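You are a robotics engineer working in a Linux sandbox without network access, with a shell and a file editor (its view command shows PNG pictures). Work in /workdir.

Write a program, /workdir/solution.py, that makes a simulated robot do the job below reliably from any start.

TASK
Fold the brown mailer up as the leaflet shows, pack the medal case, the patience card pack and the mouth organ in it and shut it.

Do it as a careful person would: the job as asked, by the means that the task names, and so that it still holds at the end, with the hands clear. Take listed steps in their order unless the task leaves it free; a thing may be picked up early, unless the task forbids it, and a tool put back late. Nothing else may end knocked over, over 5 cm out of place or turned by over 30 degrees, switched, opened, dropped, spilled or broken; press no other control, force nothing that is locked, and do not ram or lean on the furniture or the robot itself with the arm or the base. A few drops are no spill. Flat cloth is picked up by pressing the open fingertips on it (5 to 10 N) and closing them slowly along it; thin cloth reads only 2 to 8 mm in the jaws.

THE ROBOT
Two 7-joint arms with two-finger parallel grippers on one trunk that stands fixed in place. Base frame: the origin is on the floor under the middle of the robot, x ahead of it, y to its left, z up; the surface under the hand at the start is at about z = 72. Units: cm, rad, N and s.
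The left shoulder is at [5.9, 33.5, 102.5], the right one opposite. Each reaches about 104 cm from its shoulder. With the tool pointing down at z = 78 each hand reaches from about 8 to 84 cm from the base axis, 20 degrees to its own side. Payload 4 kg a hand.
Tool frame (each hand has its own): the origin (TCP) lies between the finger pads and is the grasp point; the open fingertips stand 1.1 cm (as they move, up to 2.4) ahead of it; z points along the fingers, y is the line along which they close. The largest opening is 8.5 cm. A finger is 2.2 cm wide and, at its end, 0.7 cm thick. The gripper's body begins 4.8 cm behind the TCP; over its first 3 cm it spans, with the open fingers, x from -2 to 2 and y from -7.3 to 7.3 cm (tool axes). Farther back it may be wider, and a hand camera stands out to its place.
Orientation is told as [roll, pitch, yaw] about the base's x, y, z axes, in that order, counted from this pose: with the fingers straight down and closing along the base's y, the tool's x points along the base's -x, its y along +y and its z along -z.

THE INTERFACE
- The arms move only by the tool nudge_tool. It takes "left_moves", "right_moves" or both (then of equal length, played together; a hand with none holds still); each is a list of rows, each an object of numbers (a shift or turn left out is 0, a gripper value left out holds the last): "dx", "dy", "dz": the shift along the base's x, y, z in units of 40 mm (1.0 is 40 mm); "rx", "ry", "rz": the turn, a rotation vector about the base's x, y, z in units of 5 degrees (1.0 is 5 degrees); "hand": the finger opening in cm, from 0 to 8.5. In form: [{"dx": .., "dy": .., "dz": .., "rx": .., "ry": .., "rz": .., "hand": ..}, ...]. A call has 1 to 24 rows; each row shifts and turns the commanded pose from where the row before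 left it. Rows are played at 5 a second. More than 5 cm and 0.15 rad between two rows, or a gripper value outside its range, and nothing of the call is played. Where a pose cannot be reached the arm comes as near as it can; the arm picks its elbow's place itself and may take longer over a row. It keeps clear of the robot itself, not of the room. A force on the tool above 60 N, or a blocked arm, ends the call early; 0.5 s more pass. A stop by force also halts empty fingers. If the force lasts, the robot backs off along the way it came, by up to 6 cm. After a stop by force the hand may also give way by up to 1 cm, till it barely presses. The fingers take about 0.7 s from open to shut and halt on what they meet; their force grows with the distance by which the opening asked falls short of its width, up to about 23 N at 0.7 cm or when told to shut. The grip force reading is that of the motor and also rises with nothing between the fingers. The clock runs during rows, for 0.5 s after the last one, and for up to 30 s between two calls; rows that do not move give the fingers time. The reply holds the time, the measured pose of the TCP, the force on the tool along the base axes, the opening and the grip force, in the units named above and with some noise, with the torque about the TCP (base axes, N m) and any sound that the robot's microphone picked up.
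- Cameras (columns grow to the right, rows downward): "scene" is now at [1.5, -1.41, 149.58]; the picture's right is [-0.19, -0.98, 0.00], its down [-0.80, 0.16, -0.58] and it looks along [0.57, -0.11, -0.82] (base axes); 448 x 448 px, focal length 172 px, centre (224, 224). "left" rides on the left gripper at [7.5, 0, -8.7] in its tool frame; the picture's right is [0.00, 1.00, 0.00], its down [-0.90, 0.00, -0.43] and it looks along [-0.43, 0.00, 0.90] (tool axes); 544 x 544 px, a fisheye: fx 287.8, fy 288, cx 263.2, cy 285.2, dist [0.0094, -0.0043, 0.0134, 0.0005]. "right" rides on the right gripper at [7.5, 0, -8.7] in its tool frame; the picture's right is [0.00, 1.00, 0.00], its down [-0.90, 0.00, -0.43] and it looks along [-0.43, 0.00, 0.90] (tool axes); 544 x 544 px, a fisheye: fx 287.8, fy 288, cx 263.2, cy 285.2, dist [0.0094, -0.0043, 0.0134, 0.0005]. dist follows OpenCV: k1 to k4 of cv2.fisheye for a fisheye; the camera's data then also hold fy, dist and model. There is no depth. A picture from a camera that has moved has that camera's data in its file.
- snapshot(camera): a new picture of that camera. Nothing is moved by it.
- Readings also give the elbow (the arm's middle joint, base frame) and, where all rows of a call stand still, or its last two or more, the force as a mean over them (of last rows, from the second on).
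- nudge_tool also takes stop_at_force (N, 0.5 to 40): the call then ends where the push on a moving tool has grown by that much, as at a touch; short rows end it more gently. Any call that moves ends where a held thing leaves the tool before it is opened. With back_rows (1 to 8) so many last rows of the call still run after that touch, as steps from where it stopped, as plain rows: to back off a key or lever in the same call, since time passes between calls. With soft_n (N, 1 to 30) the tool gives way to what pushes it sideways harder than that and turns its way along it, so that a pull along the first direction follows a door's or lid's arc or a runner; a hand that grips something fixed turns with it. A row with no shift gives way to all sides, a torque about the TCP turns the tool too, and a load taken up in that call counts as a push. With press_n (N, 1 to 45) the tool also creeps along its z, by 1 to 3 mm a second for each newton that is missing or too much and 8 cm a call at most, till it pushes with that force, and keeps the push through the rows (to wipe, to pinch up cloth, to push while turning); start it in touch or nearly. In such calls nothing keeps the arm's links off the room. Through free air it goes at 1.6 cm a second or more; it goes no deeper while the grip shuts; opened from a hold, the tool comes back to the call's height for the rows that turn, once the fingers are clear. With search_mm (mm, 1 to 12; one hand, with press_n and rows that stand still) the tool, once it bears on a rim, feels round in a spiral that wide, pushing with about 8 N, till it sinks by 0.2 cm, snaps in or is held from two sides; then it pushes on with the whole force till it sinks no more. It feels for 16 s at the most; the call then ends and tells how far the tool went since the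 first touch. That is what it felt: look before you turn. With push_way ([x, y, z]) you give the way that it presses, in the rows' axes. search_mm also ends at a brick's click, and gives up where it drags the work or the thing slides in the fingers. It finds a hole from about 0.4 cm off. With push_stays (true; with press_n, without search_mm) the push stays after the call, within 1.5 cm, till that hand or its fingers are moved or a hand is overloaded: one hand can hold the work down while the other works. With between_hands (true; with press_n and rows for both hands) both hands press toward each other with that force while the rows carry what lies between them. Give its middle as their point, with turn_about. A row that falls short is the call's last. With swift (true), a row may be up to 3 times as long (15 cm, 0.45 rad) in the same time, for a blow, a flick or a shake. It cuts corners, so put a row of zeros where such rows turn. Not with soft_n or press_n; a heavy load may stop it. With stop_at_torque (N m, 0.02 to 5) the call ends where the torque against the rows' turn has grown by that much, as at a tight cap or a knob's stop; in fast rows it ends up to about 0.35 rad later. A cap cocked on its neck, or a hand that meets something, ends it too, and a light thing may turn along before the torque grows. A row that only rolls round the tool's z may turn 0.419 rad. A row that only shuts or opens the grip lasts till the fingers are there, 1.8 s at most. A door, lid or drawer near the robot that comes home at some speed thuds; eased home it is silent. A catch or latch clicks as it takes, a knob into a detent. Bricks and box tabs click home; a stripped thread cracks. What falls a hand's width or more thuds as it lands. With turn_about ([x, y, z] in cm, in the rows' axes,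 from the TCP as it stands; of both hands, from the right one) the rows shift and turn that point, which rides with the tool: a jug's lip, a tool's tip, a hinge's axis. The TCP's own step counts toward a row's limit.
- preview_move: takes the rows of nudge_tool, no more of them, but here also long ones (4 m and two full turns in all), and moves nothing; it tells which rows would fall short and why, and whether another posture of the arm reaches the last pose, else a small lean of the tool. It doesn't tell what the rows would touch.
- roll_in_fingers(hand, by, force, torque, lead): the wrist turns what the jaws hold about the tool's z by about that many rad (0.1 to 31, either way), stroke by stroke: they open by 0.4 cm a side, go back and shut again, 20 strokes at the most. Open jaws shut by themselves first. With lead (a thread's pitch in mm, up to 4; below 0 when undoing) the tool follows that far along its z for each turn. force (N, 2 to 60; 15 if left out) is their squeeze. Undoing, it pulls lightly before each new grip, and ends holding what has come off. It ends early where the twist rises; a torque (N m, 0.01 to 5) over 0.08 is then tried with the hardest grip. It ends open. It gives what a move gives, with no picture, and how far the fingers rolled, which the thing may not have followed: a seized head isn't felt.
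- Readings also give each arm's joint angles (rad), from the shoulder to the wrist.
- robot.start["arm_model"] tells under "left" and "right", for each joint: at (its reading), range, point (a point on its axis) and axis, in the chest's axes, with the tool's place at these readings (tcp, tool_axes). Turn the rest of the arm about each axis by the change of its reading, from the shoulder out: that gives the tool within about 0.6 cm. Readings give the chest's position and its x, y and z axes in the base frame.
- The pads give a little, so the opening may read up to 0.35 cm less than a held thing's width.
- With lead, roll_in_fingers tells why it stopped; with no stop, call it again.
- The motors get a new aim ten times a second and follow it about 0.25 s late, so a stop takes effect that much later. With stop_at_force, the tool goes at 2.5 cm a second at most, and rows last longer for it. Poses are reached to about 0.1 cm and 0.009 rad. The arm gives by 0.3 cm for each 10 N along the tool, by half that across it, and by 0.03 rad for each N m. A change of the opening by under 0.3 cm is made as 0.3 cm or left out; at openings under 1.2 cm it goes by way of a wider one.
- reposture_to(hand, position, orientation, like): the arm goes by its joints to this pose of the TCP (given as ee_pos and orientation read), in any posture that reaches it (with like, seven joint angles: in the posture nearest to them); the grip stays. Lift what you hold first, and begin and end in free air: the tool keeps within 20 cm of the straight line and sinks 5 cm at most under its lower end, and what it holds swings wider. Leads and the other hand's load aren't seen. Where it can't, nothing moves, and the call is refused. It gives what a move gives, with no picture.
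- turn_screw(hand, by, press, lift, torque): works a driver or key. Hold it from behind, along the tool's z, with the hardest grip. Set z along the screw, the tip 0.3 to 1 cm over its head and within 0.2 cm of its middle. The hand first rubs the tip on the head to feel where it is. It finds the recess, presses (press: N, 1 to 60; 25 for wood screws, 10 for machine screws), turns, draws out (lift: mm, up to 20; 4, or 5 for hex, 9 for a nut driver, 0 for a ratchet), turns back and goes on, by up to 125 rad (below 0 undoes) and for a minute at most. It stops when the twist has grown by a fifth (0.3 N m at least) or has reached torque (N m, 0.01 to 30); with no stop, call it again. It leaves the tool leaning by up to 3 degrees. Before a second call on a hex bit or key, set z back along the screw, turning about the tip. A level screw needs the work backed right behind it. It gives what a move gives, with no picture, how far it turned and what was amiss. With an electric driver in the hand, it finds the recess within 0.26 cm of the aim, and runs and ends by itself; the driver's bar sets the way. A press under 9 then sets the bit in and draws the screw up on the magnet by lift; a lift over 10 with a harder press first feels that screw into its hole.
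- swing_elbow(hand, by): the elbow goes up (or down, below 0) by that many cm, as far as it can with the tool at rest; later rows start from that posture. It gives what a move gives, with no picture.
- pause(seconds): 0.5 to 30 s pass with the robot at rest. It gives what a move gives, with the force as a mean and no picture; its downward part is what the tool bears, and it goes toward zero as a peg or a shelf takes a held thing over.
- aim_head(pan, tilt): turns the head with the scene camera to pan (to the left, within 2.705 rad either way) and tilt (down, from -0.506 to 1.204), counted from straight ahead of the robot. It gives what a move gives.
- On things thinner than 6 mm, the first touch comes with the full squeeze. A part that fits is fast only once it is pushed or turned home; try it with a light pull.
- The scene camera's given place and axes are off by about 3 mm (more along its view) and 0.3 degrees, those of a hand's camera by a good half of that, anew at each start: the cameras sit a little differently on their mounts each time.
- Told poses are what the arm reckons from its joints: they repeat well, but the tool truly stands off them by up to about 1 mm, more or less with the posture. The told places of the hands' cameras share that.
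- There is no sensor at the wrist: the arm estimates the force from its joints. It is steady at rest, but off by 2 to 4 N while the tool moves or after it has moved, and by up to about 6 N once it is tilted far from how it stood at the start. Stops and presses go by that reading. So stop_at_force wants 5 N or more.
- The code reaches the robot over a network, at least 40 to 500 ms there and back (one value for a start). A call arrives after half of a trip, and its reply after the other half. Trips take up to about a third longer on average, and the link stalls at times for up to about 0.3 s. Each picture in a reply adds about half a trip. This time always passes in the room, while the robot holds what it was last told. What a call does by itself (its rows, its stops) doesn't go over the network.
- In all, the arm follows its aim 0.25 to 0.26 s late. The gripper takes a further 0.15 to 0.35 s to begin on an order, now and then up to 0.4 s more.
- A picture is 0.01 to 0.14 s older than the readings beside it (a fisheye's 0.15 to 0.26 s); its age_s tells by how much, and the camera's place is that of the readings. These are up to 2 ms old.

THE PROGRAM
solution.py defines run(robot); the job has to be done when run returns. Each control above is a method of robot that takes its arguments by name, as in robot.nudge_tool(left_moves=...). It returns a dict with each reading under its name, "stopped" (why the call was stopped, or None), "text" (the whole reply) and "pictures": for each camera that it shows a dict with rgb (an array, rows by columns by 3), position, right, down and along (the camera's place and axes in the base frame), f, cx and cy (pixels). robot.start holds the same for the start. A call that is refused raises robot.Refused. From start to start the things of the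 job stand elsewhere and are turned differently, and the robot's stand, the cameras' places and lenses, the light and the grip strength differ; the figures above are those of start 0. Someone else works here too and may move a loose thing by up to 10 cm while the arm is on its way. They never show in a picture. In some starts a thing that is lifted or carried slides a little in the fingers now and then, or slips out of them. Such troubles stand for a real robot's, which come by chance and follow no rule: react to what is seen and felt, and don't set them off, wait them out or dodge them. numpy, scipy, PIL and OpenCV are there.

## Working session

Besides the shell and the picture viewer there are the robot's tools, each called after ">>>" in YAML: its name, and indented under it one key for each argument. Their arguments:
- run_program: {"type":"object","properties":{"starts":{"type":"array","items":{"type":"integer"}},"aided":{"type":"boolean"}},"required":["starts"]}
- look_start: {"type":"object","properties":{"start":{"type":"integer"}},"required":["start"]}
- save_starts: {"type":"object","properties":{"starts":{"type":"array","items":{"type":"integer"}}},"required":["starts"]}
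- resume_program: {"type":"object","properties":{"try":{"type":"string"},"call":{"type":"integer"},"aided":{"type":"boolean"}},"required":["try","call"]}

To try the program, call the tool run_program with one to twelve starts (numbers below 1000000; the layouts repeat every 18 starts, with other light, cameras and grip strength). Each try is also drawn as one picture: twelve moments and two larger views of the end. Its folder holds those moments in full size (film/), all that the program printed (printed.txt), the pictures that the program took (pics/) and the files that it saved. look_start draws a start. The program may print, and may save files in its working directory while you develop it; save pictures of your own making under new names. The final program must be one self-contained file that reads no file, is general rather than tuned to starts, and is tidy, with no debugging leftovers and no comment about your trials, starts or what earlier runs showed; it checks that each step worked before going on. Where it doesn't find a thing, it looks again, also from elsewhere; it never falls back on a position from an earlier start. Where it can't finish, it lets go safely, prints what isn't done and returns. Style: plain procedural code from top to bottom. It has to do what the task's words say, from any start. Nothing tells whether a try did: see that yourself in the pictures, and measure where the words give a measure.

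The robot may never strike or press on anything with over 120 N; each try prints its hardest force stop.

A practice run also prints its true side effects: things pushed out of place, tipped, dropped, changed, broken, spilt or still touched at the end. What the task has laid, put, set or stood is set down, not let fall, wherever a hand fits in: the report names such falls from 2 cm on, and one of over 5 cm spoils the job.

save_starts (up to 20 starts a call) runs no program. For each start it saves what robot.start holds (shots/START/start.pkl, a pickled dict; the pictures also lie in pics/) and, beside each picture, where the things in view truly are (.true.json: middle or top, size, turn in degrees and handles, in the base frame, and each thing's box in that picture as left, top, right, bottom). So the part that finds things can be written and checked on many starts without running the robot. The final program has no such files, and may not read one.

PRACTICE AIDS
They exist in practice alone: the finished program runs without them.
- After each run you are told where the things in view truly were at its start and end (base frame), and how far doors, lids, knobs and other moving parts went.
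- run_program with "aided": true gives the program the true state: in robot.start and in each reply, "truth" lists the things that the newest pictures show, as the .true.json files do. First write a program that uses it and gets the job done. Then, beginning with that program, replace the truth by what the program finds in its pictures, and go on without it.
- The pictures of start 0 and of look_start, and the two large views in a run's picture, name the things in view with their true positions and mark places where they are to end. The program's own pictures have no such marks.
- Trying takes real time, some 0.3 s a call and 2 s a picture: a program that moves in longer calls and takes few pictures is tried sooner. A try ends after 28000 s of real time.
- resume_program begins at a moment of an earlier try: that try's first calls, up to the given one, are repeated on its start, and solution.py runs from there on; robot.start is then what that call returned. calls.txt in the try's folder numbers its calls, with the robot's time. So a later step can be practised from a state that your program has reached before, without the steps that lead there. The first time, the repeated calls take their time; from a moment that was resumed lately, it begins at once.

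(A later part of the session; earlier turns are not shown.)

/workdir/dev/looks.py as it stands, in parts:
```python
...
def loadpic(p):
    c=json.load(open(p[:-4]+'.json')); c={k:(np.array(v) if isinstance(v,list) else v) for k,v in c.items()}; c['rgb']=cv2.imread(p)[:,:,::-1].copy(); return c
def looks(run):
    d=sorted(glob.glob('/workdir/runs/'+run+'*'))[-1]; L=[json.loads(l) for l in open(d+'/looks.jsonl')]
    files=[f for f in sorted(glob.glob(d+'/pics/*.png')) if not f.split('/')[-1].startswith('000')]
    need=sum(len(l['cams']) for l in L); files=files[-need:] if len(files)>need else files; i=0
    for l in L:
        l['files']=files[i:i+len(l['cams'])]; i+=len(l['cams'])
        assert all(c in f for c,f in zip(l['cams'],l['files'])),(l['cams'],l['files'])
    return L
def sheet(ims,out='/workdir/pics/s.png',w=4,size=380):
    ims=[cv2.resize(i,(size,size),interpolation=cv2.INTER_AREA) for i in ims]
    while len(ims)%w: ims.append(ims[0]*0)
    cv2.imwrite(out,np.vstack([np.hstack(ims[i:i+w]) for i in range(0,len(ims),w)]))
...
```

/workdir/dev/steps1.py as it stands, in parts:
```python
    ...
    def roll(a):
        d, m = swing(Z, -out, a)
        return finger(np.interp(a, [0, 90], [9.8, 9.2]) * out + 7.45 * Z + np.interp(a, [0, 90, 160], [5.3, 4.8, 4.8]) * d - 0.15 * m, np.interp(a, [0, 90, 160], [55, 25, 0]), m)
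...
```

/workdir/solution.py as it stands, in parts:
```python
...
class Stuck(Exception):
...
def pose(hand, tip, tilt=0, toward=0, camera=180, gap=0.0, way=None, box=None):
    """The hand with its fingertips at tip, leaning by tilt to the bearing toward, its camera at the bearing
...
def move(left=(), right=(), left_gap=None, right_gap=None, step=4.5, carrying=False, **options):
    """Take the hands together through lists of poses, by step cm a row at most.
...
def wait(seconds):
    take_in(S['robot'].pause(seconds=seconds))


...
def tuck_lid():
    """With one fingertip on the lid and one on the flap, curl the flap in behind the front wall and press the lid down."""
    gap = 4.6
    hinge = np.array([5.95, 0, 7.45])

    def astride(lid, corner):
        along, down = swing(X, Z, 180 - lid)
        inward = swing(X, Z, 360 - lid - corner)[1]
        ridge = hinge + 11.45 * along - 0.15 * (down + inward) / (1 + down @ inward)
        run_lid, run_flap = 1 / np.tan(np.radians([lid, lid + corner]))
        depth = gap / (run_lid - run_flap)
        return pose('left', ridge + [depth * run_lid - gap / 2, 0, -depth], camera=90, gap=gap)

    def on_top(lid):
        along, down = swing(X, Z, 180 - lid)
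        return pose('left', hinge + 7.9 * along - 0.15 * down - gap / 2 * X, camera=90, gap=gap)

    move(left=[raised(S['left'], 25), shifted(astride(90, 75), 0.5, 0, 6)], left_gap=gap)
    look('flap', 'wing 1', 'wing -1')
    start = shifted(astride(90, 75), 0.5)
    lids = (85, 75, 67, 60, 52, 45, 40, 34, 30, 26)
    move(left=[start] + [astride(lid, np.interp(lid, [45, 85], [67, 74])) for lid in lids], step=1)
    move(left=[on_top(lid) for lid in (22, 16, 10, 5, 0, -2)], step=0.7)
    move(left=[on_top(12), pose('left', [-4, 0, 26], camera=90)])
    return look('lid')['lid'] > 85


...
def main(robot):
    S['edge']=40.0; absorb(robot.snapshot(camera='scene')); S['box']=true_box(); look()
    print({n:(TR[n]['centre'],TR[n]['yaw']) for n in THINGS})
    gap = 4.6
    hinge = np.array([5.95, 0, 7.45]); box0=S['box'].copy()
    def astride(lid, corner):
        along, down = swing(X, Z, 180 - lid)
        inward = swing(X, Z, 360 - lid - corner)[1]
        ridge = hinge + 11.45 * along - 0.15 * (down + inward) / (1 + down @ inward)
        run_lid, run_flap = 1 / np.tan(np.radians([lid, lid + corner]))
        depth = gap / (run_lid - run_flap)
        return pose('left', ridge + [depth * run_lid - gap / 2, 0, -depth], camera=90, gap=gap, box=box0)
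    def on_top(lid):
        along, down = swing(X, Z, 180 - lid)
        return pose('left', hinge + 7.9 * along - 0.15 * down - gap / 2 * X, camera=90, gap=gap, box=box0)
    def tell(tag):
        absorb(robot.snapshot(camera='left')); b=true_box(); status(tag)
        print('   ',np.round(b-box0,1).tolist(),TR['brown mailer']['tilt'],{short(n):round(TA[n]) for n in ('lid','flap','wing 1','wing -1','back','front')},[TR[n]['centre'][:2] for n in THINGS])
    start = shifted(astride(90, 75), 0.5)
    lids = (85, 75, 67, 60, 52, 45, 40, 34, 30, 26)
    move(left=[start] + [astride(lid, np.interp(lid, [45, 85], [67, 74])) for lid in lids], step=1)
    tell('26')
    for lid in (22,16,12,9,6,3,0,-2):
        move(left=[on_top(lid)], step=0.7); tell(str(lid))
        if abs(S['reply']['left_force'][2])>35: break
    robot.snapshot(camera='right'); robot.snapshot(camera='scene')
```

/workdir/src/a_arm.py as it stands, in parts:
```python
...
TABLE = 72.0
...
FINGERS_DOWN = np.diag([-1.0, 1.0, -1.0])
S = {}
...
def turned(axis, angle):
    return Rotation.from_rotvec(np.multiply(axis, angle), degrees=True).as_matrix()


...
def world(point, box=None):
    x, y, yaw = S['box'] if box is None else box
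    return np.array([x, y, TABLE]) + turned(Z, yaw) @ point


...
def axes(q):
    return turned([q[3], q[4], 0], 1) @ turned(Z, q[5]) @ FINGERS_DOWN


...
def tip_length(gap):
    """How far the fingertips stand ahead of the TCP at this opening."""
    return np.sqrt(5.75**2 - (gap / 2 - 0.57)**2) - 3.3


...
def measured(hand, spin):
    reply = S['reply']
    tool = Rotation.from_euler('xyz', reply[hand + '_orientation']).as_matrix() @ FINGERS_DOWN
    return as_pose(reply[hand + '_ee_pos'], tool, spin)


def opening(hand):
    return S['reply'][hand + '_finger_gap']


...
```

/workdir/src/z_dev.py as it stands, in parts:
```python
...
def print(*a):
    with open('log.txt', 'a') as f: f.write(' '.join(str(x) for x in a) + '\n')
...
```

```bash
cd /workdir; ./lg
```

```text
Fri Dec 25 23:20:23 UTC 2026
runs/043_start9 220 420.4 s snapshot
  [main] t=409 [49.2, 20.0, 0.0] tilt 0 guess off 0.0,0.0,0  T=68 wL=95 wR=96 tL=81 tR=81 B=89 iL=98 beL=90 iR=98 beR=90 F=90 oL=90
{'medal case': ([49.4, 24.4, 73.1], 0.0), 'patience card pack': ([49.5, 15.5, 73.1], 2.0), 'mouth organ': ([49.5, 20.0, 73.2], 1.0)}
26         t=414 |l e[0,-0.1,0.7] F[0,1,16] g4.8 |r e[0,0,0] F[1,1,0] g3.0
    [0.0, 0.0, 0.0] 0 {'L': 56, 'T': 107, 'wL': 95, 'wR': 96, 'B': 91, 'F': 90} [[49.4, 24.4], [49.5, 15.5], [49.5, 20.0]]
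22         t=416 |l e[0.4,-0.1,0.6] F[8,1,11] g4.8 |r e[0,0,0] F[1,1,0] g3.0
    [-0.8, -0.1, 0.0] 0 {'L': 55, 'T': 105, 'wL': 95, 'wR': 96, 'B': 91, 'F': 89} [[48.7, 24.4], [48.7, 15.5], [48.8, 19.9]]
16         t=417 |l e[0.6,-0.1,1.3] F[8,1,24] g4.9 |r e[0,0,0] F[1,1,0] g3.0
    [-0.8, -0.1, 0.0] 0 {'L': 56, 'T': 104, 'wL': 95, 'wR': 96, 'B': 91, 'F': 88} [[48.7, 24.4], [48.7, 15.5], [48.8, 19.9]]
BIG main 731 t=419 |l e[0.5,-0.1,1.2] F[6,3,34] g5.0 |r e[0,0,0] F[1,1,0] g3.0
12         t=419 |l e[0.6,-0.1,1.8] F[6,3,34] g5.0 |r e[0,0,0] F[1,1,0] g3.0
    [-0.8, -0.1, 0.0] 0 {'L': 56, 'T': 102, 'wL': 95, 'wR': 96, 'B': 91, 'F': 86} [[48.7, 24.4], [48.7, 15.5], [48.8, 19.9]]
BIG main 731 t=420 |l e[0.6,-0.1,1.7] F[4,3,40] g5.0 |r e[-0.1,0,0] F[1,1,0] g3.0
9          t=420 |l e[0.7,-0.1,2.2] F[4,3,40] g5.0 |r e[-0.1,0,0] F[1,1,0] g3.0
    [-0.8, -0.1, 0.0] 0 {'L': 56, 'T': 102, 'wL': 95, 'wR': 96, 'B': 91, 'F': 86} [[48.7, 24.4], [48.7, 15.5], [48.8, 19.9]]
```

```bash
cd /workdir; sed -n '/^def main/,$p' solution.py | sed '1d; s/^    //' > /tmp/body.py; python3 - <<'E'
s=open('/tmp/body.py').read()
s=s.replace('''move(left=[start] + [astride(lid, np.interp(lid, [45, 85], [67, 74])) for lid in lids], step=1)
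tell('26')''','''move(left=[start] + [astride(lid, np.interp(lid, [48, 85], [60, 74])) for lid in lids[:5]], step=1); tell('52')
for lid in lids[5:]:
    move(left=[astride(lid, 60)], step=1); tell(str(lid))''').replace("(22,16,12,9,6,3,0,-2)","(20,12,6,0,-2)")
s+='''
move(left=[on_top(12), pose('left', [-4, 0, 26], camera=90, box=box0)]); wait(10); tell('end')
'''
open('/tmp/body.py','w').write(s)
E
./mk < /tmp/body.py
```

```text
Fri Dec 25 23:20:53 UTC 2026
```

>>> resume_program:
  try: "042_start9"
  call: 205
  aided: true

```text
start 9: the program ran to its end; ended at 440 s after 32 calls; force stops 0; side effects: none; picture: runs/044_start9/film.png
truly, at the start (base frame, cm): brown mailer middle [56.6, 16.0, 72.1], turned -105.0 degrees; medal case middle [61.2, -18.1, 74.0], turned 77.0 degrees; brown mailer inside top [57.0, 15.9, 72.3], turned -105.0 degrees; patience card pack middle [70.9, -20.2, 74.0], turned 63.0 degrees; mouth organ middle [79.8, -23.5, 74.1], turned 79.0 degrees; brown mailer front wall middle [47.4, 18.4, 72.1], turned to 0.0 degrees (shut 90.0, open 0.0); brown mailer left front ear middle [50.6, 30.1, 72.1], turned to -0.0 degrees (shut 90.0, open 0.0); brown mailer left outer wall middle [60.0, 29.0, 72.1], turned to -0.0 degrees (shut 90.0, open 0.0); brown mailer left wall top middle [61.1, 32.9, 72.1], turned to 0.0 degrees (shut 90.0, open 0.0); brown mailer right front ear middle [44.4, 6.6, 72.1], turned to -0.0 degrees (shut 90.0, open 0.0); brown mailer left inner wall middle [62.1, 36.7, 72.1], turned to 0.0 degrees (shut 90.0, open 0.0); brown mailer back wall middle [65.8, 13.5, 72.1], turned to -0.0 degrees (shut 90.0, open 0.0); brown mailer right inner wall middle [51.1, -4.7, 72.1], turned to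 0.0 degrees (shut 90.0, open 0.0); brown mailer left back ear middle [68.8, 25.3, 72.1], turned to 0.0 degrees (shut 90.0, open 0.0); brown mailer right outer wall middle [53.1, 2.9, 72.1], turned to -0.0 degrees (shut 90.0, open 0.0); yellow job board middle [70.7, -20.7, 72.6], turned 73.0 degrees
truly, at the end (base frame, cm): brown mailer lid middle [48.4, 20.0, 79.3], turned to 91.1 degrees (shut 90.0, open 0.0); brown mailer right wall top middle [48.3, 10.5, 79.5], turned to 81.7 degrees (shut 90.0, open 0.0); brown mailer left wall top middle [48.2, 29.5, 79.5], turned to 81.8 degrees (shut 90.0, open 0.0); brown mailer tuck flap middle [42.7, 20.0, 75.9], turned to 88.5 degrees (shut 90.0, open 0.0); brown mailer front wall middle [42.4, 20.0, 75.8], turned to 90.0 degrees (shut 90.0, open 0.0); brown mailer left lid wing middle [48.4, 28.4, 76.6], turned to 95.1 degrees (shut 90.0, open 0.0); brown mailer back wall middle [54.1, 20.0, 75.8], turned to 90.3 degrees (shut 90.0, open 0.0); brown mailer right inner wall middle [48.3, 10.9, 76.0], turned to 97.7 degrees (shut 90.0, open 0.0); brown mailer left inner wall middle [48.2, 29.1, 76.0], turned to 97.6 degrees (shut 90.0, open 0.0); brown mailer right outer wall middle [48.3, 10.1, 75.8], turned to 89.7 degrees (shut 90.0, open 0.0); brown mailer left outer wall middle [48.2, 29.8, 75.8], turned to 89.7 degrees (shut 90.0, open 0.0); yellow job board middle [70.7, -20.7, 72.6], turned 73.0 degrees
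truly, parts that move: brown mailer front wall turns from 90 (shut) to 0 (open) degrees: 0 at the start, 0 to 90 on the way, 90 at the end; brown mailer left front ear turns from 90 (shut) to 0 (open) degrees: -0 at the start, -0 to -0 on the way, -0 at the end; brown mailer left outer wall turns from 90 (shut) to 0 (open) degrees: -0 at the start, -0 to 89.7 on the way, 89.7 at the end; brown mailer left wall top turns from 90 (shut) to 0 (open) degrees: 0 at the start, 0 to 81.8 on the way, 81.8 at the end; brown mailer right front ear turns from 90 (shut) to 0 (open) degrees: -0 at the start, -0 to -0 on the way, -0 at the end; brown mailer left inner wall turns from 90 (shut) to 0 (open) degrees: 0 at the start, 0 to 98.3 on the way, 97.6 at the end; brown mailer back wall turns from 90 (shut) to 0 (open) degrees: -0 at the start, -0 to 91.1 on the way, 90.3 at the end; brown mailer right inner wall turns from 90 (shut) to 0 (open) degrees: 0 at the start, 0 to 98.2 on the way, 97.7 at the end
```

```bash
cd /workdir; ./lg
```

```text
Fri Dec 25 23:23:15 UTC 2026
runs/044_start9 237 439.5 s snapshot
  [main] t=409 [49.2, 20.0, 0.0] tilt 0 guess off 0.0,0.0,0  T=68 wL=95 wR=96 tL=81 tR=81 B=89 iL=98 iR=98 F=90 oL=90
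{'medal case': ([49.4, 24.4, 73.1], 0.0), 'patience card pack': ([49.5, 15.5, 73.1], 2.0), 'mouth organ': ([49.5, 20.0, 73.2], 1.0)}
52         t=414 |l e[0,0,0.4] F[-1,0,11] g4.8 |r e[0,0,0] F[1,1,0] g3.0
    [0.0, 0.0, 0.0] 0 {'L': 31, 'T': 114, 'wL': 95, 'wR': 96, 'B': 91, 'F': 90} [[49.4, 24.4], [49.5, 15.5], [49.5, 20.0]]
45         t=415 |l e[-0.1,0,0.5] F[-2,1,12] g4.8 |r e[0,0,0] F[1,1,0] g3.0
    [0.0, 0.0, 0.0] 0 {'L': 39, 'T': 114, 'wL': 95, 'wR': 96, 'B': 91, 'F': 90} [[49.4, 24.4], [49.5, 15.5], [49.5, 20.0]]
40         t=416 |l e[-0.1,0,0.4] F[-1,-1,11] g4.8 |r e[0,0,0] F[1,1,0] g3.0
    [0.0, 0.0, 0.0] 0 {'L': 44, 'T': 114, 'wL': 95, 'wR': 96, 'B': 91, 'F': 90} [[49.4, 24.4], [49.5, 15.5], [49.5, 20.0]]
34         t=418 |l e[0,-0.1,0.3] F[-4,-1,10] g4.7 |r e[0,0,0] F[1,1,0] g3.0
    [0.0, 0.0, 0.0] 0 {'L': 53, 'T': 114, 'wL': 95, 'wR': 96, 'B': 90, 'F': 90} [[49.5, 24.4], [49.5, 15.5], [49.5, 20.0]]
30         t=419 |l e[-0.1,-0.1,0.2] F[-2,-2,9] g4.7 |r e[0,0,0] F[1,1,0] g3.0
    [0.0, 0.0, 0.0] 0 {'L': 57, 'T': 114, 'wL': 95, 'wR': 96, 'B': 90, 'F': 90} [[49.5, 24.4], [49.5, 15.5], [49.5, 20.0]]
26         t=420 |l e[-0.1,0,0.3] F[-1,-2,9] g4.7 |r e[0,0,0] F[1,1,0] g3.0
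    [0.0, 0.0, 0.0] 0 {'L': 61, 'T': 114, 'wL': 95, 'wR': 96, 'B': 90, 'F': 90} [[49.5, 24.4], [49.5, 15.5], [49.6, 20.0]]
20         t=422 |l e[0.2,0,0.1] F[4,-2,3] g4.7 |r e[0,0,0] F[1,1,0] g3.0
    [-1.0, 0.0, 0.0] 0 {'L': 63, 'T': 108, 'wL': 95, 'wR': 96, 'B': 91, 'F': 90} [[48.5, 24.4], [48.6, 15.5], [48.6, 20.0]]
12         t=423 |l e[0,0,0.2] F[0,-1,8] g4.7 |r e[0,0,0] F[1,1,0] g3.0
    [-1.0, 0.0, 0.0] 0 {'L': 71, 'T': 105, 'wL': 95, 'wR': 96, 'B': 91, 'F': 90} [[48.5, 24.4], [48.6, 15.5], [48.6, 20.0]]
6          t=424 |l e[0,0,0.2] F[-1,0,10] g4.8 |r e[0,0,0] F[1,1,0] g3.0
    [-1.0, 0.0, 0.0] 0 {'L': 79, 'T': 99, 'wL': 95, 'wR': 96, 'B': 90, 'F': 90} [[48.5, 24.4], [48.6, 15.5], [48.6, 20.0]]
0          t=425 |l e[0,0,-0.1] F[0,-2,4] g4.5 |r e[0,0,0] F[0,1,0] g3.0
    [-0.9, 0.0, 0.0] 0 {'L': 90, 'T': 90, 'wL': 95, 'wR': 96, 'B': 90, 'F': 90} [[48.5, 24.4], [48.6, 15.5], [48.6, 20.0]]
-2         t=427 |l e[0,0,0.1] F[0,-2,4] g4.5 |r e[0,0,0] F[0,1,0] g3.0
    [-0.9, 0.0, 0.0] 0 {'L': 91, 'T': 88, 'wL': 95, 'wR': 96, 'B': 90, 'F': 90} [[48.5, 24.4], [48.6, 15.5], [48.6, 20.0]]
end        t=439 |l e[0,0,0] F[0,0,0] g4.5 |r e[0,0,0] F[0,1,0] g3.0
    [-0.9, 0.0, 0.0] 0 {'L': 91, 'T': 88, 'wL': 95, 'wR': 96, 'B': 90, 'F': 90} [[48.5, 24.4], [48.6, 15.5], [48.6, 20.0]]
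```

```bash
cd /workdir; sed -i 's/np.interp(lid, \[45, 85\], \[67, 74\])/np.interp(lid, [48, 85], [59, 74])/' src/e_shut.py; cp src/b_see.py /tmp/b_see_old.py; cat > src/b_see.py <<'E'


# ---------------------------------------------------------------- seeing the mailer

def list_panels():
    """Each panel's parent and its outline in the flat blank, from one end of its hinge round to the other."""
    def whole(half, mirror=(1, -1)):
        return np.vstack([half, np.multiply(half, mirror)[::-1]])

    wall = whole([(5.9, 9.48), (13.2, 9.48)])
    ear = np.array([(6.3, 9.48), (6.3, 14.8), (11.5, 14.8), (12.8, 12.3), (13.0, 9.48)])
    wing = np.array([(13.3, 8.7), (14.8, 11.8), (17, 15), (21.3, 15), (23.5, 8.7)])
    panels = {'bottom': (None, whole([(-5.9, 9.82), (5.9, 9.82)])),
              'front': ('bottom', wall * (-1, 1)),
              'back': ('bottom', wall),
              'lid': ('back', whole([(13.2, 8.7), (24.65, 8.7)])),
              'flap': ('lid', whole([(24.65, 8.2), (29, 8.2), (30.5, 7.5), (31.2, 6)]))}
    for side in (1, -1):
        panels[f'front ear {side}'] = 'front', ear * (-1, side)
        panels[f'back ear {side}'] = 'back', ear * (1, side)
        panels[f'wing {side}'] = 'lid', wing * (1, side)
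        panels[f'outer {side}'] = 'bottom', whole([(5.9, 9.82), (5.9, 17.12)], (-1, 1)) * (1, side)
        panels[f'top {side}'] = f'outer {side}', whole([(5.6, 17.12), (5.6, 17.81)], (-1, 1)) * (1, side)
        panels[f'inner {side}'] = f'top {side}', whole([(5.6, 17.81), (5.3, 24.7)], (-1, 1)) * (1, side)
    return {name: (parent, np.c_[outline, [0.15] * len(outline)]) for name, (parent, outline) in panels.items()}


PANELS = list_panels()


def lineage(name):
    return [name, *lineage(PANELS[name][0])] if name else []


def folded(name, angles):
    """A panel's outline in the mailer's frame when the creases stand at these angles."""
    outline = PANELS[name][1]
    for panel in lineage(name):
        first, second, *_, last = PANELS[panel][1]
        axis = np.cross(np.cross(last - first, second - first), Z) + last - first
        axis *= np.sign(np.cross(axis, second - first)[2]) / np.linalg.norm(axis)
        outline = (outline - first) @ turned(axis, angles.get(panel, 0)).T + first
    return outline


def project(picture, points):
    """Where points show in a hand camera's picture, as column + row * 1j, or 0 where they are out of view."""
    x, y, z = np.moveaxis((points - picture['position']).astype(np.float32) @ picture['axes'], -1, 0)
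    radius = np.hypot(x, y) + 1e-6
    angle = np.arctan2(radius, z)
    scale = angle * np.polyval([*picture['dist'][::-1], 1], angle**2) / radius
    column, row = picture['cx'] + picture['f'] * scale * x, picture['cy'] + picture['fy'] * scale * y
    inside = (angle < 1.08) & (np.minimum(column, row) > 3) & (np.maximum(column, row) < len(picture['rgb']) - 4)
    return (column + 1j * row) * inside


def blurred(image, sigma):
    return cv2.GaussianBlur(image.astype(np.float32), (0, 0), sigma)


def edge_maps(colour):
    """Edges as complex numbers with twice their direction and a size of up to 1, sharp and blurred."""
    red, green, blue = np.moveaxis(blurred(colour, 0.8), -1, 0)
    field = 0
    for channel in ((red + green + blue) / 3, 2 * (green - blue), 2 * (red - green)):
        down, across = np.gradient(channel)
        field = field + (down - 1j * across)**2
    field /= np.abs(field) + 5 * np.median(np.abs(field))
    maps = [blurred(field.real, sigma) + 1j * blurred(field.imag, sigma) for sigma in (0.9, 2, 4)]
    for edges in maps:
        edges[0, 0] = 0
    return maps


def prepared(picture, hand):
    picture = {key: np.asarray(value) for key, value in picture.items()}
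    picture['axes'] = np.float32([picture['right'], picture['down'], picture['along']]).T
    picture['colour'] = np.log(picture['rgb'] + np.float32(8))
    picture['edges'] = edge_maps(picture['colour'])
    q, half, tip = measured(hand, 0), opening(hand) / 2, tip_length(opening(hand))
    finger = np.array([(1.2, half - 0.2, tip + 0.3), (1.2, half + 1.5, tip + 0.3), (2, 7.5, -5), (2, 6, -9), (2, 0, -9), (2, 0, -5)])
    finger[:, 0] = 1.2 + (tip - finger[:, 2]) * 0.08
    picture['fingers'] = [q[:3] + finger * (1, side, 1) @ axes(q).T for side in (1, -1)]
    return picture


def hidden(eye, points, faces):
    """Which points lie behind one of these flat, convex faces."""
    rays, behind = points - eye, np.zeros(len(points), bool)
    for face in faces:
        corners = face - eye
        sides = rays @ np.cross(corners, np.roll(corners, -1, 0)).T
        normal = np.cross(face[1] - face[0], face[2] - face[0])
        depth = (rays - corners[0]) @ normal / np.linalg.norm(normal) * np.sign(corners[0] @ normal)
        behind |= (depth > 0.25) & (sides * np.sign(corners[0] @ normal) > 0).all(1)
    return behind


def visible_edges(picture, box, outlines, faces, spacing):
    """Points on the outlines that the camera can see, and short steps along the outlines from them."""
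    points, steps = [], []
    for outline in outlines:
        for a, b in zip(outline, outline[1:]):
            count = int(np.linalg.norm(b - a) / spacing) + 1
            points += [a + (b - a) * (i + 0.5) / count for i in range(count)]
            steps += [(b - a) / count / 10] * count
    points, steps = np.array(points), np.array(steps)
    seen = ~hidden(picture['position'], world(points, box), [world(face, box) for face in faces] + picture['fingers'])
    return points[seen], steps[seen]


def evidence(picture, points, steps, box, shifts, level):
    """For each shift of the box, how well edges in the picture run along these points: the sum over their
    length in pixels, and that length."""
    starts, ends = project(picture, world(points, box)), project(picture, world(points + steps, box))
    along = (ends - starts) * (starts != 0) * (ends != 0)
    length = 10 * np.abs(along)
    at = project(picture, world(points, box) + shifts[:, None])
    edges = picture['edges'][level][np.rint(at.imag).astype(int), np.rint(at.real).astype(int)]
    return (edges @ (length * np.exp(-2j * np.angle(along)))).real, length.sum()
E
python3 - <<'E'
import re
s=open('/workdir/src/a_arm.py').read()
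s=s.replace("return np.array([x, y, TABLE]) + turned(Z, yaw) @ point","return np.array([x, y, TABLE]) + point @ turned(Z, yaw).T")
open('/workdir/src/a_arm.py','w').write(s)
E
python3 - <<'E'
import sys,json; sys.path.insert(0,'/workdir/dev'); sys.path.insert(0,'/tmp')
from looks import *; from avg import T
L=looks('042_start10'); print(open(L[0]['files'][0][:-4]+'.json').read()); print([(i,l['tag']) for i,l in enumerate(L)])
for n in range(18):
    t=T(n); print(n,[(k[:5],t[k]['size'],t[k].get('foot_top_z')) for k in ('medal case','patience card pack','mouth organ','yellow job board') if k in t], [k for k in t if 'mailer' not in k][4:])
E
```

```text
{"position": [64.84, 12.13, 111.73], "right": [0.3267, -0.9451, 0.0014], "down": [-0.8548, -0.2949, 0.4271], "along": [-0.4032, -0.1407, -0.9042], "f": 287.8, "cx": 263.2, "cy": 285.2, "fy": 288.0, "dist": [0.0094, -0.0043, 0.0134, 0.0005], "model": "fisheye", "age_s": 0.243}
[(0, 'fold_box'), (1, 'shove'), (2, 'shove'), (3, 'fold_front_wall'), (4, 'fold_back_wall'), (5, 'fold_back_wall'), (6, 'fold_ear'), (7, 'fold_ear'), (8, 'fold_ear'), (9, 'fold_ear'), (10, 'fold_side_wall'), (11, 'fold_side_wall'), (12, 'take_front_wall'), (13, 'fold_side_wall'), (14, 'fold_side_wall'), (15, 'stand_for_packing'), (16, 'medal case'), (17, 'medal case'), (18, 'put_in'), (19, 'put_in'), (20, 'patience card pack'), (21, 'patience card pack'), (22, 'put_in'), (23, 'put_in'), (24, 'mouth organ'), (25, 'mouth organ'), (26, 'put_in'), (27, 'put_in'), (28, 'fold_flap'), (29, 'fold_wing'), (30, 'fold_wing'), (31, 'tuck_lid'), (32, 'tuck_lid'), (33, 'main'), (34, 'end')]
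0 [('medal', [9.0, 5.0, 1.7], [73.2, 74.9]), ('patie', [6.8, 4.7, 1.7], [73.2, 74.9]), ('mouth', [10.0, 2.7, 1.9], [73.2, 75.1]), ('yello', [16.0, 30.0, 1.2], [72.0, 73.2])] []
1 [('medal', [9.0, 5.0, 1.7], [73.2, 74.9]), ('patie', [6.8, 4.7, 1.7], [73.2, 74.9]), ('mouth', [10.0, 2.7, 1.9], [73.2, 75.1]), ('yello', [16.0, 30.0, 1.2], [72.0, 73.2])] []
2 [('medal', [9.0, 5.0, 1.7], [73.2, 74.9]), ('patie', [6.8, 4.7, 1.7], [73.2, 74.9]), ('mouth', [10.0, 2.7, 1.9], [73.2, 75.1]), ('yello', [16.0, 30.0, 1.2], [72.0, 73.2])] []
3 [('medal', [9.0, 5.0, 1.7], [73.2, 74.9]), ('patie', [6.8, 4.7, 1.7], [73.2, 74.9]), ('mouth', [10.0, 2.7, 1.9], [73.2, 75.1]), ('yello', [16.0, 30.0, 1.2], [72.0, 73.2])] []
4 [('medal', [9.0, 5.0, 1.7], [73.2, 74.9]), ('patie', [6.8, 4.7, 1.7], [73.2, 74.9]), ('mouth', [10.0, 2.7, 1.9], [73.2, 75.1]), ('yello', [16.0, 30.0, 1.2], [72.0, 73.2])] []
5 [('medal', [9.0, 5.0, 1.7], [73.2, 74.9]), ('patie', [6.8, 4.7, 1.7], [73.2, 74.9]), ('mouth', [10.0, 2.7, 1.9], [73.2, 75.1])] []
6 [('medal', [9.0, 5.0, 1.7], [73.2, 74.9]), ('patie', [6.8, 4.7, 1.7], [73.2, 74.9]), ('mouth', [10.0, 2.7, 1.9], [73.2, 75.1]), ('yello', [16.0, 30.0, 1.2], [72.0, 73.2])] []
7 [('medal', [9.0, 5.0, 1.7], [73.2, 74.9]), ('patie', [6.8, 4.7, 1.7], [73.2, 74.9]), ('mouth', [10.0, 2.7, 1.9], [73.2, 75.1])] []
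8 [('medal', [9.0, 5.0, 1.7], [73.2, 74.9]), ('patie', [6.8, 4.7, 1.7], [73.2, 74.9]), ('mouth', [10.0, 2.7, 1.9], [73.2, 75.1]), ('yello', [16.0, 30.0, 1.2], [72.0, 73.2])] []
9 [('medal', [9.0, 5.0, 1.7], [73.2, 74.9]), ('patie', [6.8, 4.7, 1.7], [73.2, 74.9]), ('mouth', [10.0, 2.7, 1.9], [73.2, 75.1]), ('yello', [16.0, 30.0, 1.2], [72.0, 73.2])] []
10 [('medal', [9.0, 5.0, 1.7], [73.2, 74.9]), ('patie', [6.8, 4.7, 1.7], [73.2, 74.9]), ('mouth', [10.0, 2.7, 1.9], [73.2, 75.1]), ('yello', [16.0, 30.0, 1.2], [72.0, 73.2])] []
11 [('medal', [9.0, 5.0, 1.7], [73.2, 74.9]), ('patie', [6.8, 4.7, 1.7], [73.2, 74.9]), ('mouth', [10.0, 2.7, 1.9], [73.2, 75.1]), ('yello', [16.0, 30.0, 1.2], [72.0, 73.2])] []
12 [('medal', [9.0, 5.0, 1.7], [73.2, 74.9]), ('patie', [6.8, 4.7, 1.7], [73.2, 74.9]), ('mouth', [10.0, 2.7, 1.9], [73.2, 75.1]), ('yello', [16.0, 30.0, 1.2], [72.0, 73.2])] []
13 [('medal', [9.0, 5.0, 1.7], [73.2, 74.9]), ('patie', [6.8, 4.7, 1.7], [73.2, 74.9]), ('mouth', [10.0, 2.7, 1.9], [73.2, 75.1]), ('yello', [16.0, 30.0, 1.2], [72.0, 73.2])] []
14 [('medal', [9.0, 5.0, 1.7], [73.2, 74.9]), ('patie', [6.8, 4.7, 1.7], [73.2, 74.9]), ('mouth', [10.0, 2.7, 1.9], [73.2, 75.1]), ('yello', [16.0, 30.0, 1.2], [72.0, 73.2])] []
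15 [('medal', [9.0, 5.0, 1.7], [73.2, 74.9]), ('patie', [6.8, 4.7, 1.7], [73.2, 74.9]), ('mouth', [10.0, 2.7, 1.9], [73.2, 75.1]), ('yello', [16.0, 30.0, 1.2], [72.0, 73.2])] []
16 [('medal', [9.0, 5.0, 1.7], [73.2, 74.9]), ('patie', [6.8, 4.7, 1.7], [73.2, 74.9]), ('mouth', [10.0, 2.7, 1.9], [73.2, 75.1]), ('yello', [16.0, 30.0, 1.2], [72.0, 73.2])] []
17 [('medal', [9.0, 5.0, 1.7], [73.2, 74.9]), ('patie', [6.8, 4.7, 1.7], [73.2, 74.9]), ('mouth', [10.0, 2.7, 1.9], [73.2, 75.1]), ('yello', [16.0, 30.0, 1.2], [72.0, 73.2])] []
```

```bash
cd /workdir; python3 - <<'E'
s=open('src/b_see.py').read()
s=s.replace("""        axis = np.cross(np.cross(last - first, second - first), Z) + last - first
        axis *= np.sign(np.cross(axis, second - first)[2]) / np.linalg.norm(axis)
""","""        axis = (last - first) / np.linalg.norm(last - first) * np.sign(np.cross(last - first, second - first)[2])
""")
s=s.replace("""    finger = np.array([(1.2, half - 0.2, tip + 0.3), (1.2, half + 1.5, tip + 0.3), (2, 7.5, -5), (2, 6, -9), (2, 0, -9), (2, 0, -5)])
    finger[:, 0] = 1.2 + (tip - finger[:, 2]) * 0.08
""","""    finger = np.array([(0, half - 0.4, tip + 1), (0, half + 1.8, tip + 1), (0, 9.5, -5), (0, 9, -12), (0, 0, -12), (0, 0, -5)])
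""")
s+='''

def fit(pictures, outlines, faces, place, reach, turn):
    """The x, y and yaw within reach and turn of place where the outlines match best, and how well: 0 to 1."""
    for level, cell, notch in ((2, 0.7, 2.5), (1, 0.3, 1.0), (0, 0.1, 0.33)):
        if reach < 2.5 * cell:
            continue
        seen = [visible_edges(picture, place, outlines, faces, 0.4 + cell) for picture in pictures]
        grid = np.arange(-int(reach / cell), int(reach / cell) + 1) * cell
        shifts = np.array([(x, y, 0) for x in grid for y in grid])
        turns = np.arange(-int(turn / notch), int(turn / notch) + 1) * notch
        scores = []
        for by in turns:
            found = [evidence(picture, *edges, place + by * Z, shifts, level) for picture, edges in zip(pictures, seen)]
            scores.append(sum(score for score, _ in found) / (sum(length for _, length in found) + 50))
        best_turn, best_shift = np.unravel_index(np.argmax(scores), np.shape(scores))
        place = place + shifts[best_shift] + turns[best_turn] * Z
        reach, turn = 1.35 * cell, 1.35 * notch
    return place, np.max(scores)


def fit_mailer(pictures, place, reach, turn, unknown=()):
    faces = [folded(name, S['angle']) for name in PANELS if not set(unknown) & set(lineage(name))]
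    return fit(pictures, faces, faces, place, reach, turn)


def fit_crease(pictures, crease, angles):
    """Of these angles, the one at which the panels beyond the crease match best."""
    def score(angle, level):
        faces = {name: folded(name, {**S['angle'], crease: angle}) for name in PANELS}
        outlines = [faces[name] for name in PANELS if crease in lineage(name)]
        found = [evidence(picture, *visible_edges(picture, S['box'], outlines, faces.values(), 0.7), S['box'],
                          np.zeros((1, 3)), level) for picture in pictures]
        return sum(score[0] for score, _ in found) / (sum(length for _, length in found) + 100)

    rough = max(angles, key=lambda angle: score(angle, 1))
    return max((score(angle, 0), angle) for angle in rough + np.arange(-3, 3.1))[::-1]
'''
open('src/b_see.py','w').write(s)
E
cat > dev/vt.py <<'E'
import sys,glob,time; sys.path.insert(0,'/workdir/dev')
from looks import *
G={}; exec(''.join(open(f).read() for f in sorted(glob.glob('/workdir/src/[a-f]_*.py'))),G); S=G['S']; globals().update({k:v for k,v in G.items() if k not in ('S','__builtins__')})
M=np.array([[0,1,0],[-.9,0,-.43],[-.43,0,.9]]); M=M/np.linalg.norm(M,axis=1)[:,None]
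def prep(f,gap):
    p=loadpic(f); R=np.array([p['right'],p['down'],p['along']]).T@M; U,_,V=np.linalg.svd(R); R=U@V
    S['reply']={'h_ee_pos':p['position']-R@[7.5,0,-8.7],'h_orientation':Rotation.from_matrix(R@FINGERS_DOWN).as_euler('xyz'),'h_finger_gap':gap}
    return prepared(p,'h')
def pics(l): return [prep(f,l['gaps'][c=='right']) for f,c in zip(l['files'],l['cams']) if c!='scene']
def overlay(p,box,outlines,faces,col=(0,255,0),im=None):
    im=np.ascontiguousarray(p['rgb'][:,:,::-1]) if im is None else im
    pts,_=visible_edges(p,box,outlines,faces,0.6)
    for z in project(p,world(pts,box)): im[int(z.imag):int(z.imag)+2,int(z.real):int(z.real)+2]=col
    return im
E
cat > /tmp/t1.py <<'E'
import sys; sys.path.insert(0,'/workdir/dev')
from vt import *
rng=np.random.default_rng(0); ims=[]
L=looks(sys.argv[1]); show=list(map(int,sys.argv[2:]))
for k,l in enumerate(L):
    if len(l['cams'])<2: continue
    t=time.time(); P=pics(l); tr=np.array(l['box']); S['angle']=dict(l['angle'])
    b,sc=fit_mailer(P,tr+rng.uniform(-1,1,3)*[1.2,1.2,4],2.2,6)
    e=np.r_[(turned(Z,-tr[2])@np.r_[(b-tr)[:2],0])[:2],b[2]-tr[2]]
    print(k,l['tag'],np.round(e,1),f'{sc:.2f} {time.time()-t:.1f}s')
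    if k in show:
        F=[folded(n,S['angle']) for n in PANELS]; ims+=[overlay(p,b,F,F) for p in P]
if ims: sheet(ims,size=480)
E
python3 /tmp/t1.py 042_start10 3 5 7 11
```

```text
0 fold_box [-0.1  0.1 -0.8] 0.12 0.2s
1 shove [ 0.2 -0.1  0.1] 0.15 0.2s
2 shove [-0.   0.4  0.3] 0.16 0.2s
3 fold_front_wall [-0.1  0.2  0.4] 0.20 0.2s
4 fold_back_wall [ 0.3  0.2 -0. ] 0.20 0.2s
5 fold_back_wall [ 0.   0.2 -0.3] 0.29 0.2s
6 fold_ear [ 0.2 -0.1  0.4] 0.36 0.1s
7 fold_ear [ 0.2 -0.1  0.2] 0.36 0.1s
8 fold_ear [ 0.2 -0.1  0.8] 0.31 0.1s
9 fold_ear [0.2 0.  0.5] 0.31 0.2s
10 fold_side_wall [ 0.2 -0.1  0.8] 0.31 0.2s
11 fold_side_wall [ 0.1 -0.1 -0.2] 0.31 0.1s
12 take_front_wall [ 0.  -0.1 -0. ] 0.36 0.1s
13 fold_side_wall [-0.1 -0.2 -0.8] 0.36 0.1s
14 fold_side_wall [ 0.3  0.  -0.4] 0.23 0.1s
15 stand_for_packing [-0.1  0.  -0. ] 0.33 0.1s
18 put_in [-0.3  0.3 -0.2] 0.36 0.1s
19 put_in [-0.3  0.3 -0.4] 0.33 0.1s
22 put_in [-0.2 -0.  -0.4] 0.29 0.1s
23 put_in [-0.3 -0.1 -0.1] 0.28 0.1s
26 put_in [-0.3  0.1 -0.1] 0.29 0.1s
27 put_in [-0.3  0.4 -0.1] 0.28 0.1s
28 fold_flap [ 0.2  0.2 -0.1] 0.39 0.1s
29 fold_wing [0.3 0.2 1.4] 0.33 0.1s
30 fold_wing [ 0.2  0.4 -1. ] 0.45 0.1s
31 tuck_lid [ 0.1  0.1 -0. ] 0.43 0.1s
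32 tuck_lid [-0.1  0.2  0.2] 0.56 0.1s
33 main [-0.   0.2  0.1] 0.57 0.1s
```

View /workdir/pics/s.png

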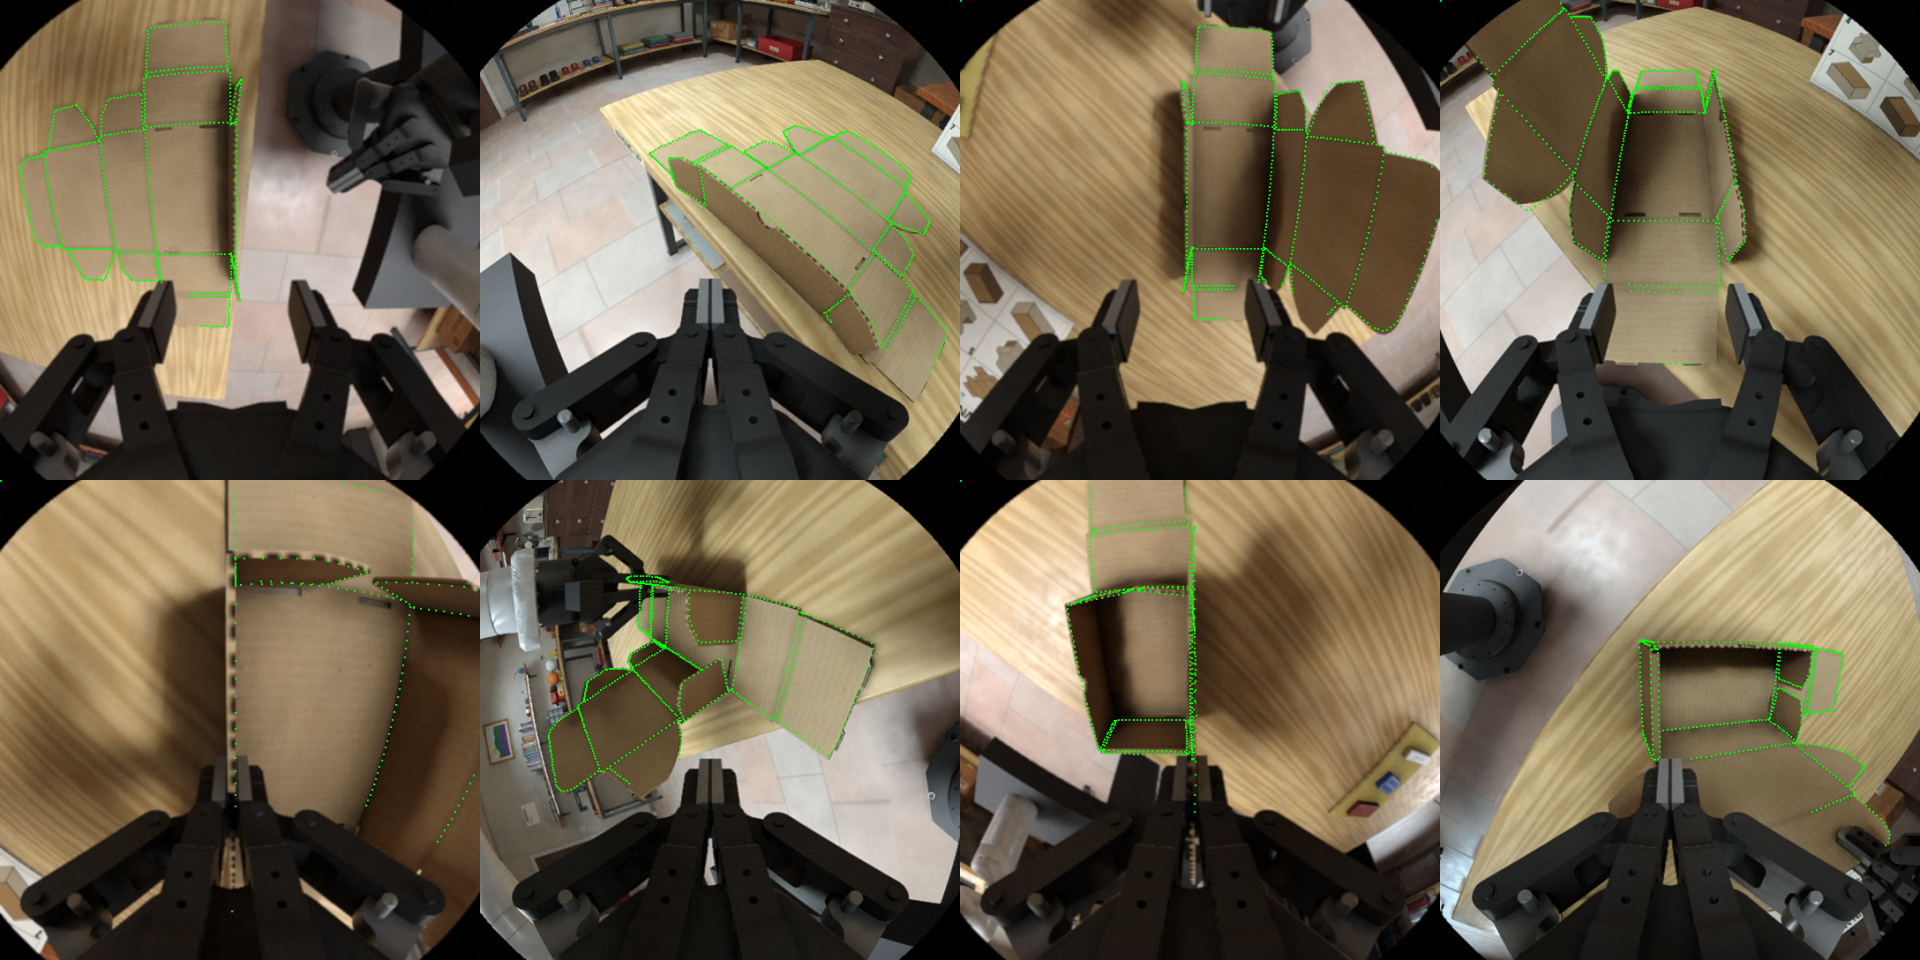

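```bash
cd /workdir; python3 - <<'E'
s=open('src/b_see.py').read()
s=s.replace('''def folded(name, angles):
    """A panel's outline in the mailer's frame when the creases stand at these angles."""
    outline = PANELS[name][1]
''','''def folded(name, angles):
    """The outlines of a panel's two faces in the mailer's frame when the creases stand at these angles."""
    outline = PANELS[name][1] + np.multiply.outer([[-0.15], [0.15]], Z)
''')
s=s.replace('''    faces = [folded(name, S['angle']) for name in PANELS if not set(unknown) & set(lineage(name))]
''','''    faces = [face for name in PANELS if not set(unknown) & set(lineage(name)) for face in folded(name, S['angle'])]
''')
s=s.replace('''        faces = {name: folded(name, {**S['angle'], crease: angle}) for name in PANELS}
        outlines = [faces[name] for name in PANELS if crease in lineage(name)]
        found = [evidence(picture, *visible_edges(picture, S['box'], outlines, faces.values(), 0.7), S['box'],
''','''        outlines = [face for name in PANELS if crease in lineage(name) for face in folded(name, {**S['angle'], crease: angle})]
        found = [evidence(picture, *visible_edges(picture, S['box'], outlines, outlines + rest, 0.7), S['box'],
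''').replace('''    def score(angle, level):
''','''    rest = [face for name in PANELS if crease not in lineage(name) for face in folded(name, S['angle'])]

    def score(angle, level):
''')
open('src/b_see.py','w').write(s)
E
cat > /tmp/t1.py <<'E'
import sys,collections; sys.path.insert(0,'/workdir/dev')
from vt import *
rng=np.random.default_rng(0); R=collections.defaultdict(list)
for run in ('042_start10','042_start9','042_start7','041_start16','041_start14','041_start9','041_start10'):
  L=looks(run); cnt=collections.Counter()
  for k,l in enumerate(L):
    if len(l['cams'])<2: continue
    P=pics(l); tr=np.array(l['box']); S['angle']=dict(l['angle'])
    b,sc=fit_mailer(P,tr+rng.uniform(-1,1,3)*[1.2,1.2,4],2.2,6)
    _,bad=fit_mailer(P,tr+[5,4,0],2.2,6)
    e=np.r_[(turned(Z,-tr[2])@np.r_[(b-tr)[:2],0])[:2],b[2]-tr[2]]
    cnt[l['tag']]+=1; R[l['tag']+(str(cnt[l['tag']]) if l['tag'] not in('shove','put_in') else '')].append([*e,sc,bad])
for k,v in R.items():
    v=np.array(v); print(f'{k:20s}',len(v),'mean',v[:,:3].mean(0).round(2),'max',np.abs(v[:,:3]).max(0).round(2),'score',v[:,3].min().round(2),v[:,3].max().round(2),'bad',v[:,4].max().round(2))
E
python3 /tmp/t1.py
```

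```text
fold_box1            6 mean [ 0.09 -0.   -0.11] max [0.34 0.59 0.84] score 0.13 0.27 bad 0.17
shove                14 mean [ 0.13 -0.11  0.3 ] max [0.35 0.51 1.19] score 0.15 0.32 bad 0.12
fold_front_wall1     7 mean [0.03 0.01 0.19] max [0.33 0.18 0.73] score 0.18 0.28 bad 0.06
fold_back_wall1      3 mean [ 0.05 -0.01  0.04] max [0.2  0.03 0.16] score 0.24 0.25 bad 0.12
fold_back_wall2      2 mean [ 0.05  0.18 -0.19] max [0.18 0.22 0.34] score 0.23 0.3 bad 0.14
fold_ear1            3 mean [-0.05  0.05  0.31] max [0.16 0.05 0.5 ] score 0.31 0.36 bad 0.18
fold_ear2            3 mean [-0.11  0.03 -0.12] max [0.22 0.05 0.48] score 0.3 0.38 bad 0.13
fold_ear3            3 mean [ 0.05  0.01 -0.13] max [0.25 0.19 0.81] score 0.3 0.36 bad 0.18
fold_ear4            3 mean [-0.02  0.03 -0.07] max [0.18 0.13 0.65] score 0.29 0.4 bad 0.15
fold_side_wall1      2 mean [-0.04 -0.15  0.77] max [0.17 0.15 1.08] score 0.31 0.33 bad 0.15
fold_side_wall2      2 mean [-0.19 -0.07 -0.29] max [0.36 0.08 1.06] score 0.32 0.36 bad 0.16
take_front_wall1     2 mean [ 0.1  -0.14  0.42] max [0.18 0.22 0.53] score 0.35 0.41 bad 0.15
fold_side_wall3      2 mean [ 0.08  0.07 -0.35] max [0.15 0.1  0.43] score 0.28 0.36 bad 0.12
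fold_side_wall4      2 mean [0.09 0.07 0.03] max [0.2  0.09 0.42] score 0.22 0.23 bad 0.11
stand_for_packing1   2 mean [0.03 0.14 0.08] max [0.04 0.15 0.5 ] score 0.36 0.41 bad 0.17
put_in               12 mean [-0.02  0.1  -0.15] max [0.23 0.4  0.57] score 0.22 0.35 bad 0.07
fold_flap1           2 mean [0.03 0.08 0.19] max [0.08 0.16 0.25] score 0.38 0.39 bad 0.08
fold_wing1           2 mean [-0.01  0.09  0.52] max [0.05 0.11 1.29] score 0.34 0.42 bad 0.09
fold_wing2           2 mean [ 0.01  0.17 -0.27] max [0.16 0.39 0.33] score 0.37 0.44 bad 0.13
tuck_lid1            2 mean [-0.26  0.1   0.35] max [0.43 0.1  0.62] score 0.39 0.45 bad 0.13
tuck_lid2            1 mean [-0.02  0.2  -0.11] max [0.02 0.2  0.11] score 0.5 0.5 bad 0.17
main1                1 mean [0.09 0.17 0.45] max [0.09 0.17 0.45] score 0.51 0.51 bad 0.17
fold_box2            1 mean [0.15 0.12 0.21] max [0.15 0.12 0.21] score 0.35 0.35 bad 0.19
fold_box3            1 mean [0.01 0.19 0.06] max [0.01 0.19 0.06] score 0.34 0.34 bad 0.15
fold_box4            1 mean [-0.05  0.11 -1.11] max [0.05 0.11 1.11] score 0.31 0.31 bad 0.15
fold_box5            1 mean [ 0.19 -0.32  0.37] max [0.19 0.32 0.37] score 0.3 0.3 bad 0.11
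fold_box6            1 mean [ 0.02 -0.26 -0.89] max [0.02 0.26 0.89] score 0.31 0.31 bad 0.17
fold_box7            1 mean [ 0.06 -1.1  -1.01] max [0.06 1.1  1.01] score 0.19 0.19 bad 0.11
fold_box8            1 mean [ 0.14 -0.39  0.66] max [0.14 0.39 0.66] score 0.33 0.33 bad 0.1
```

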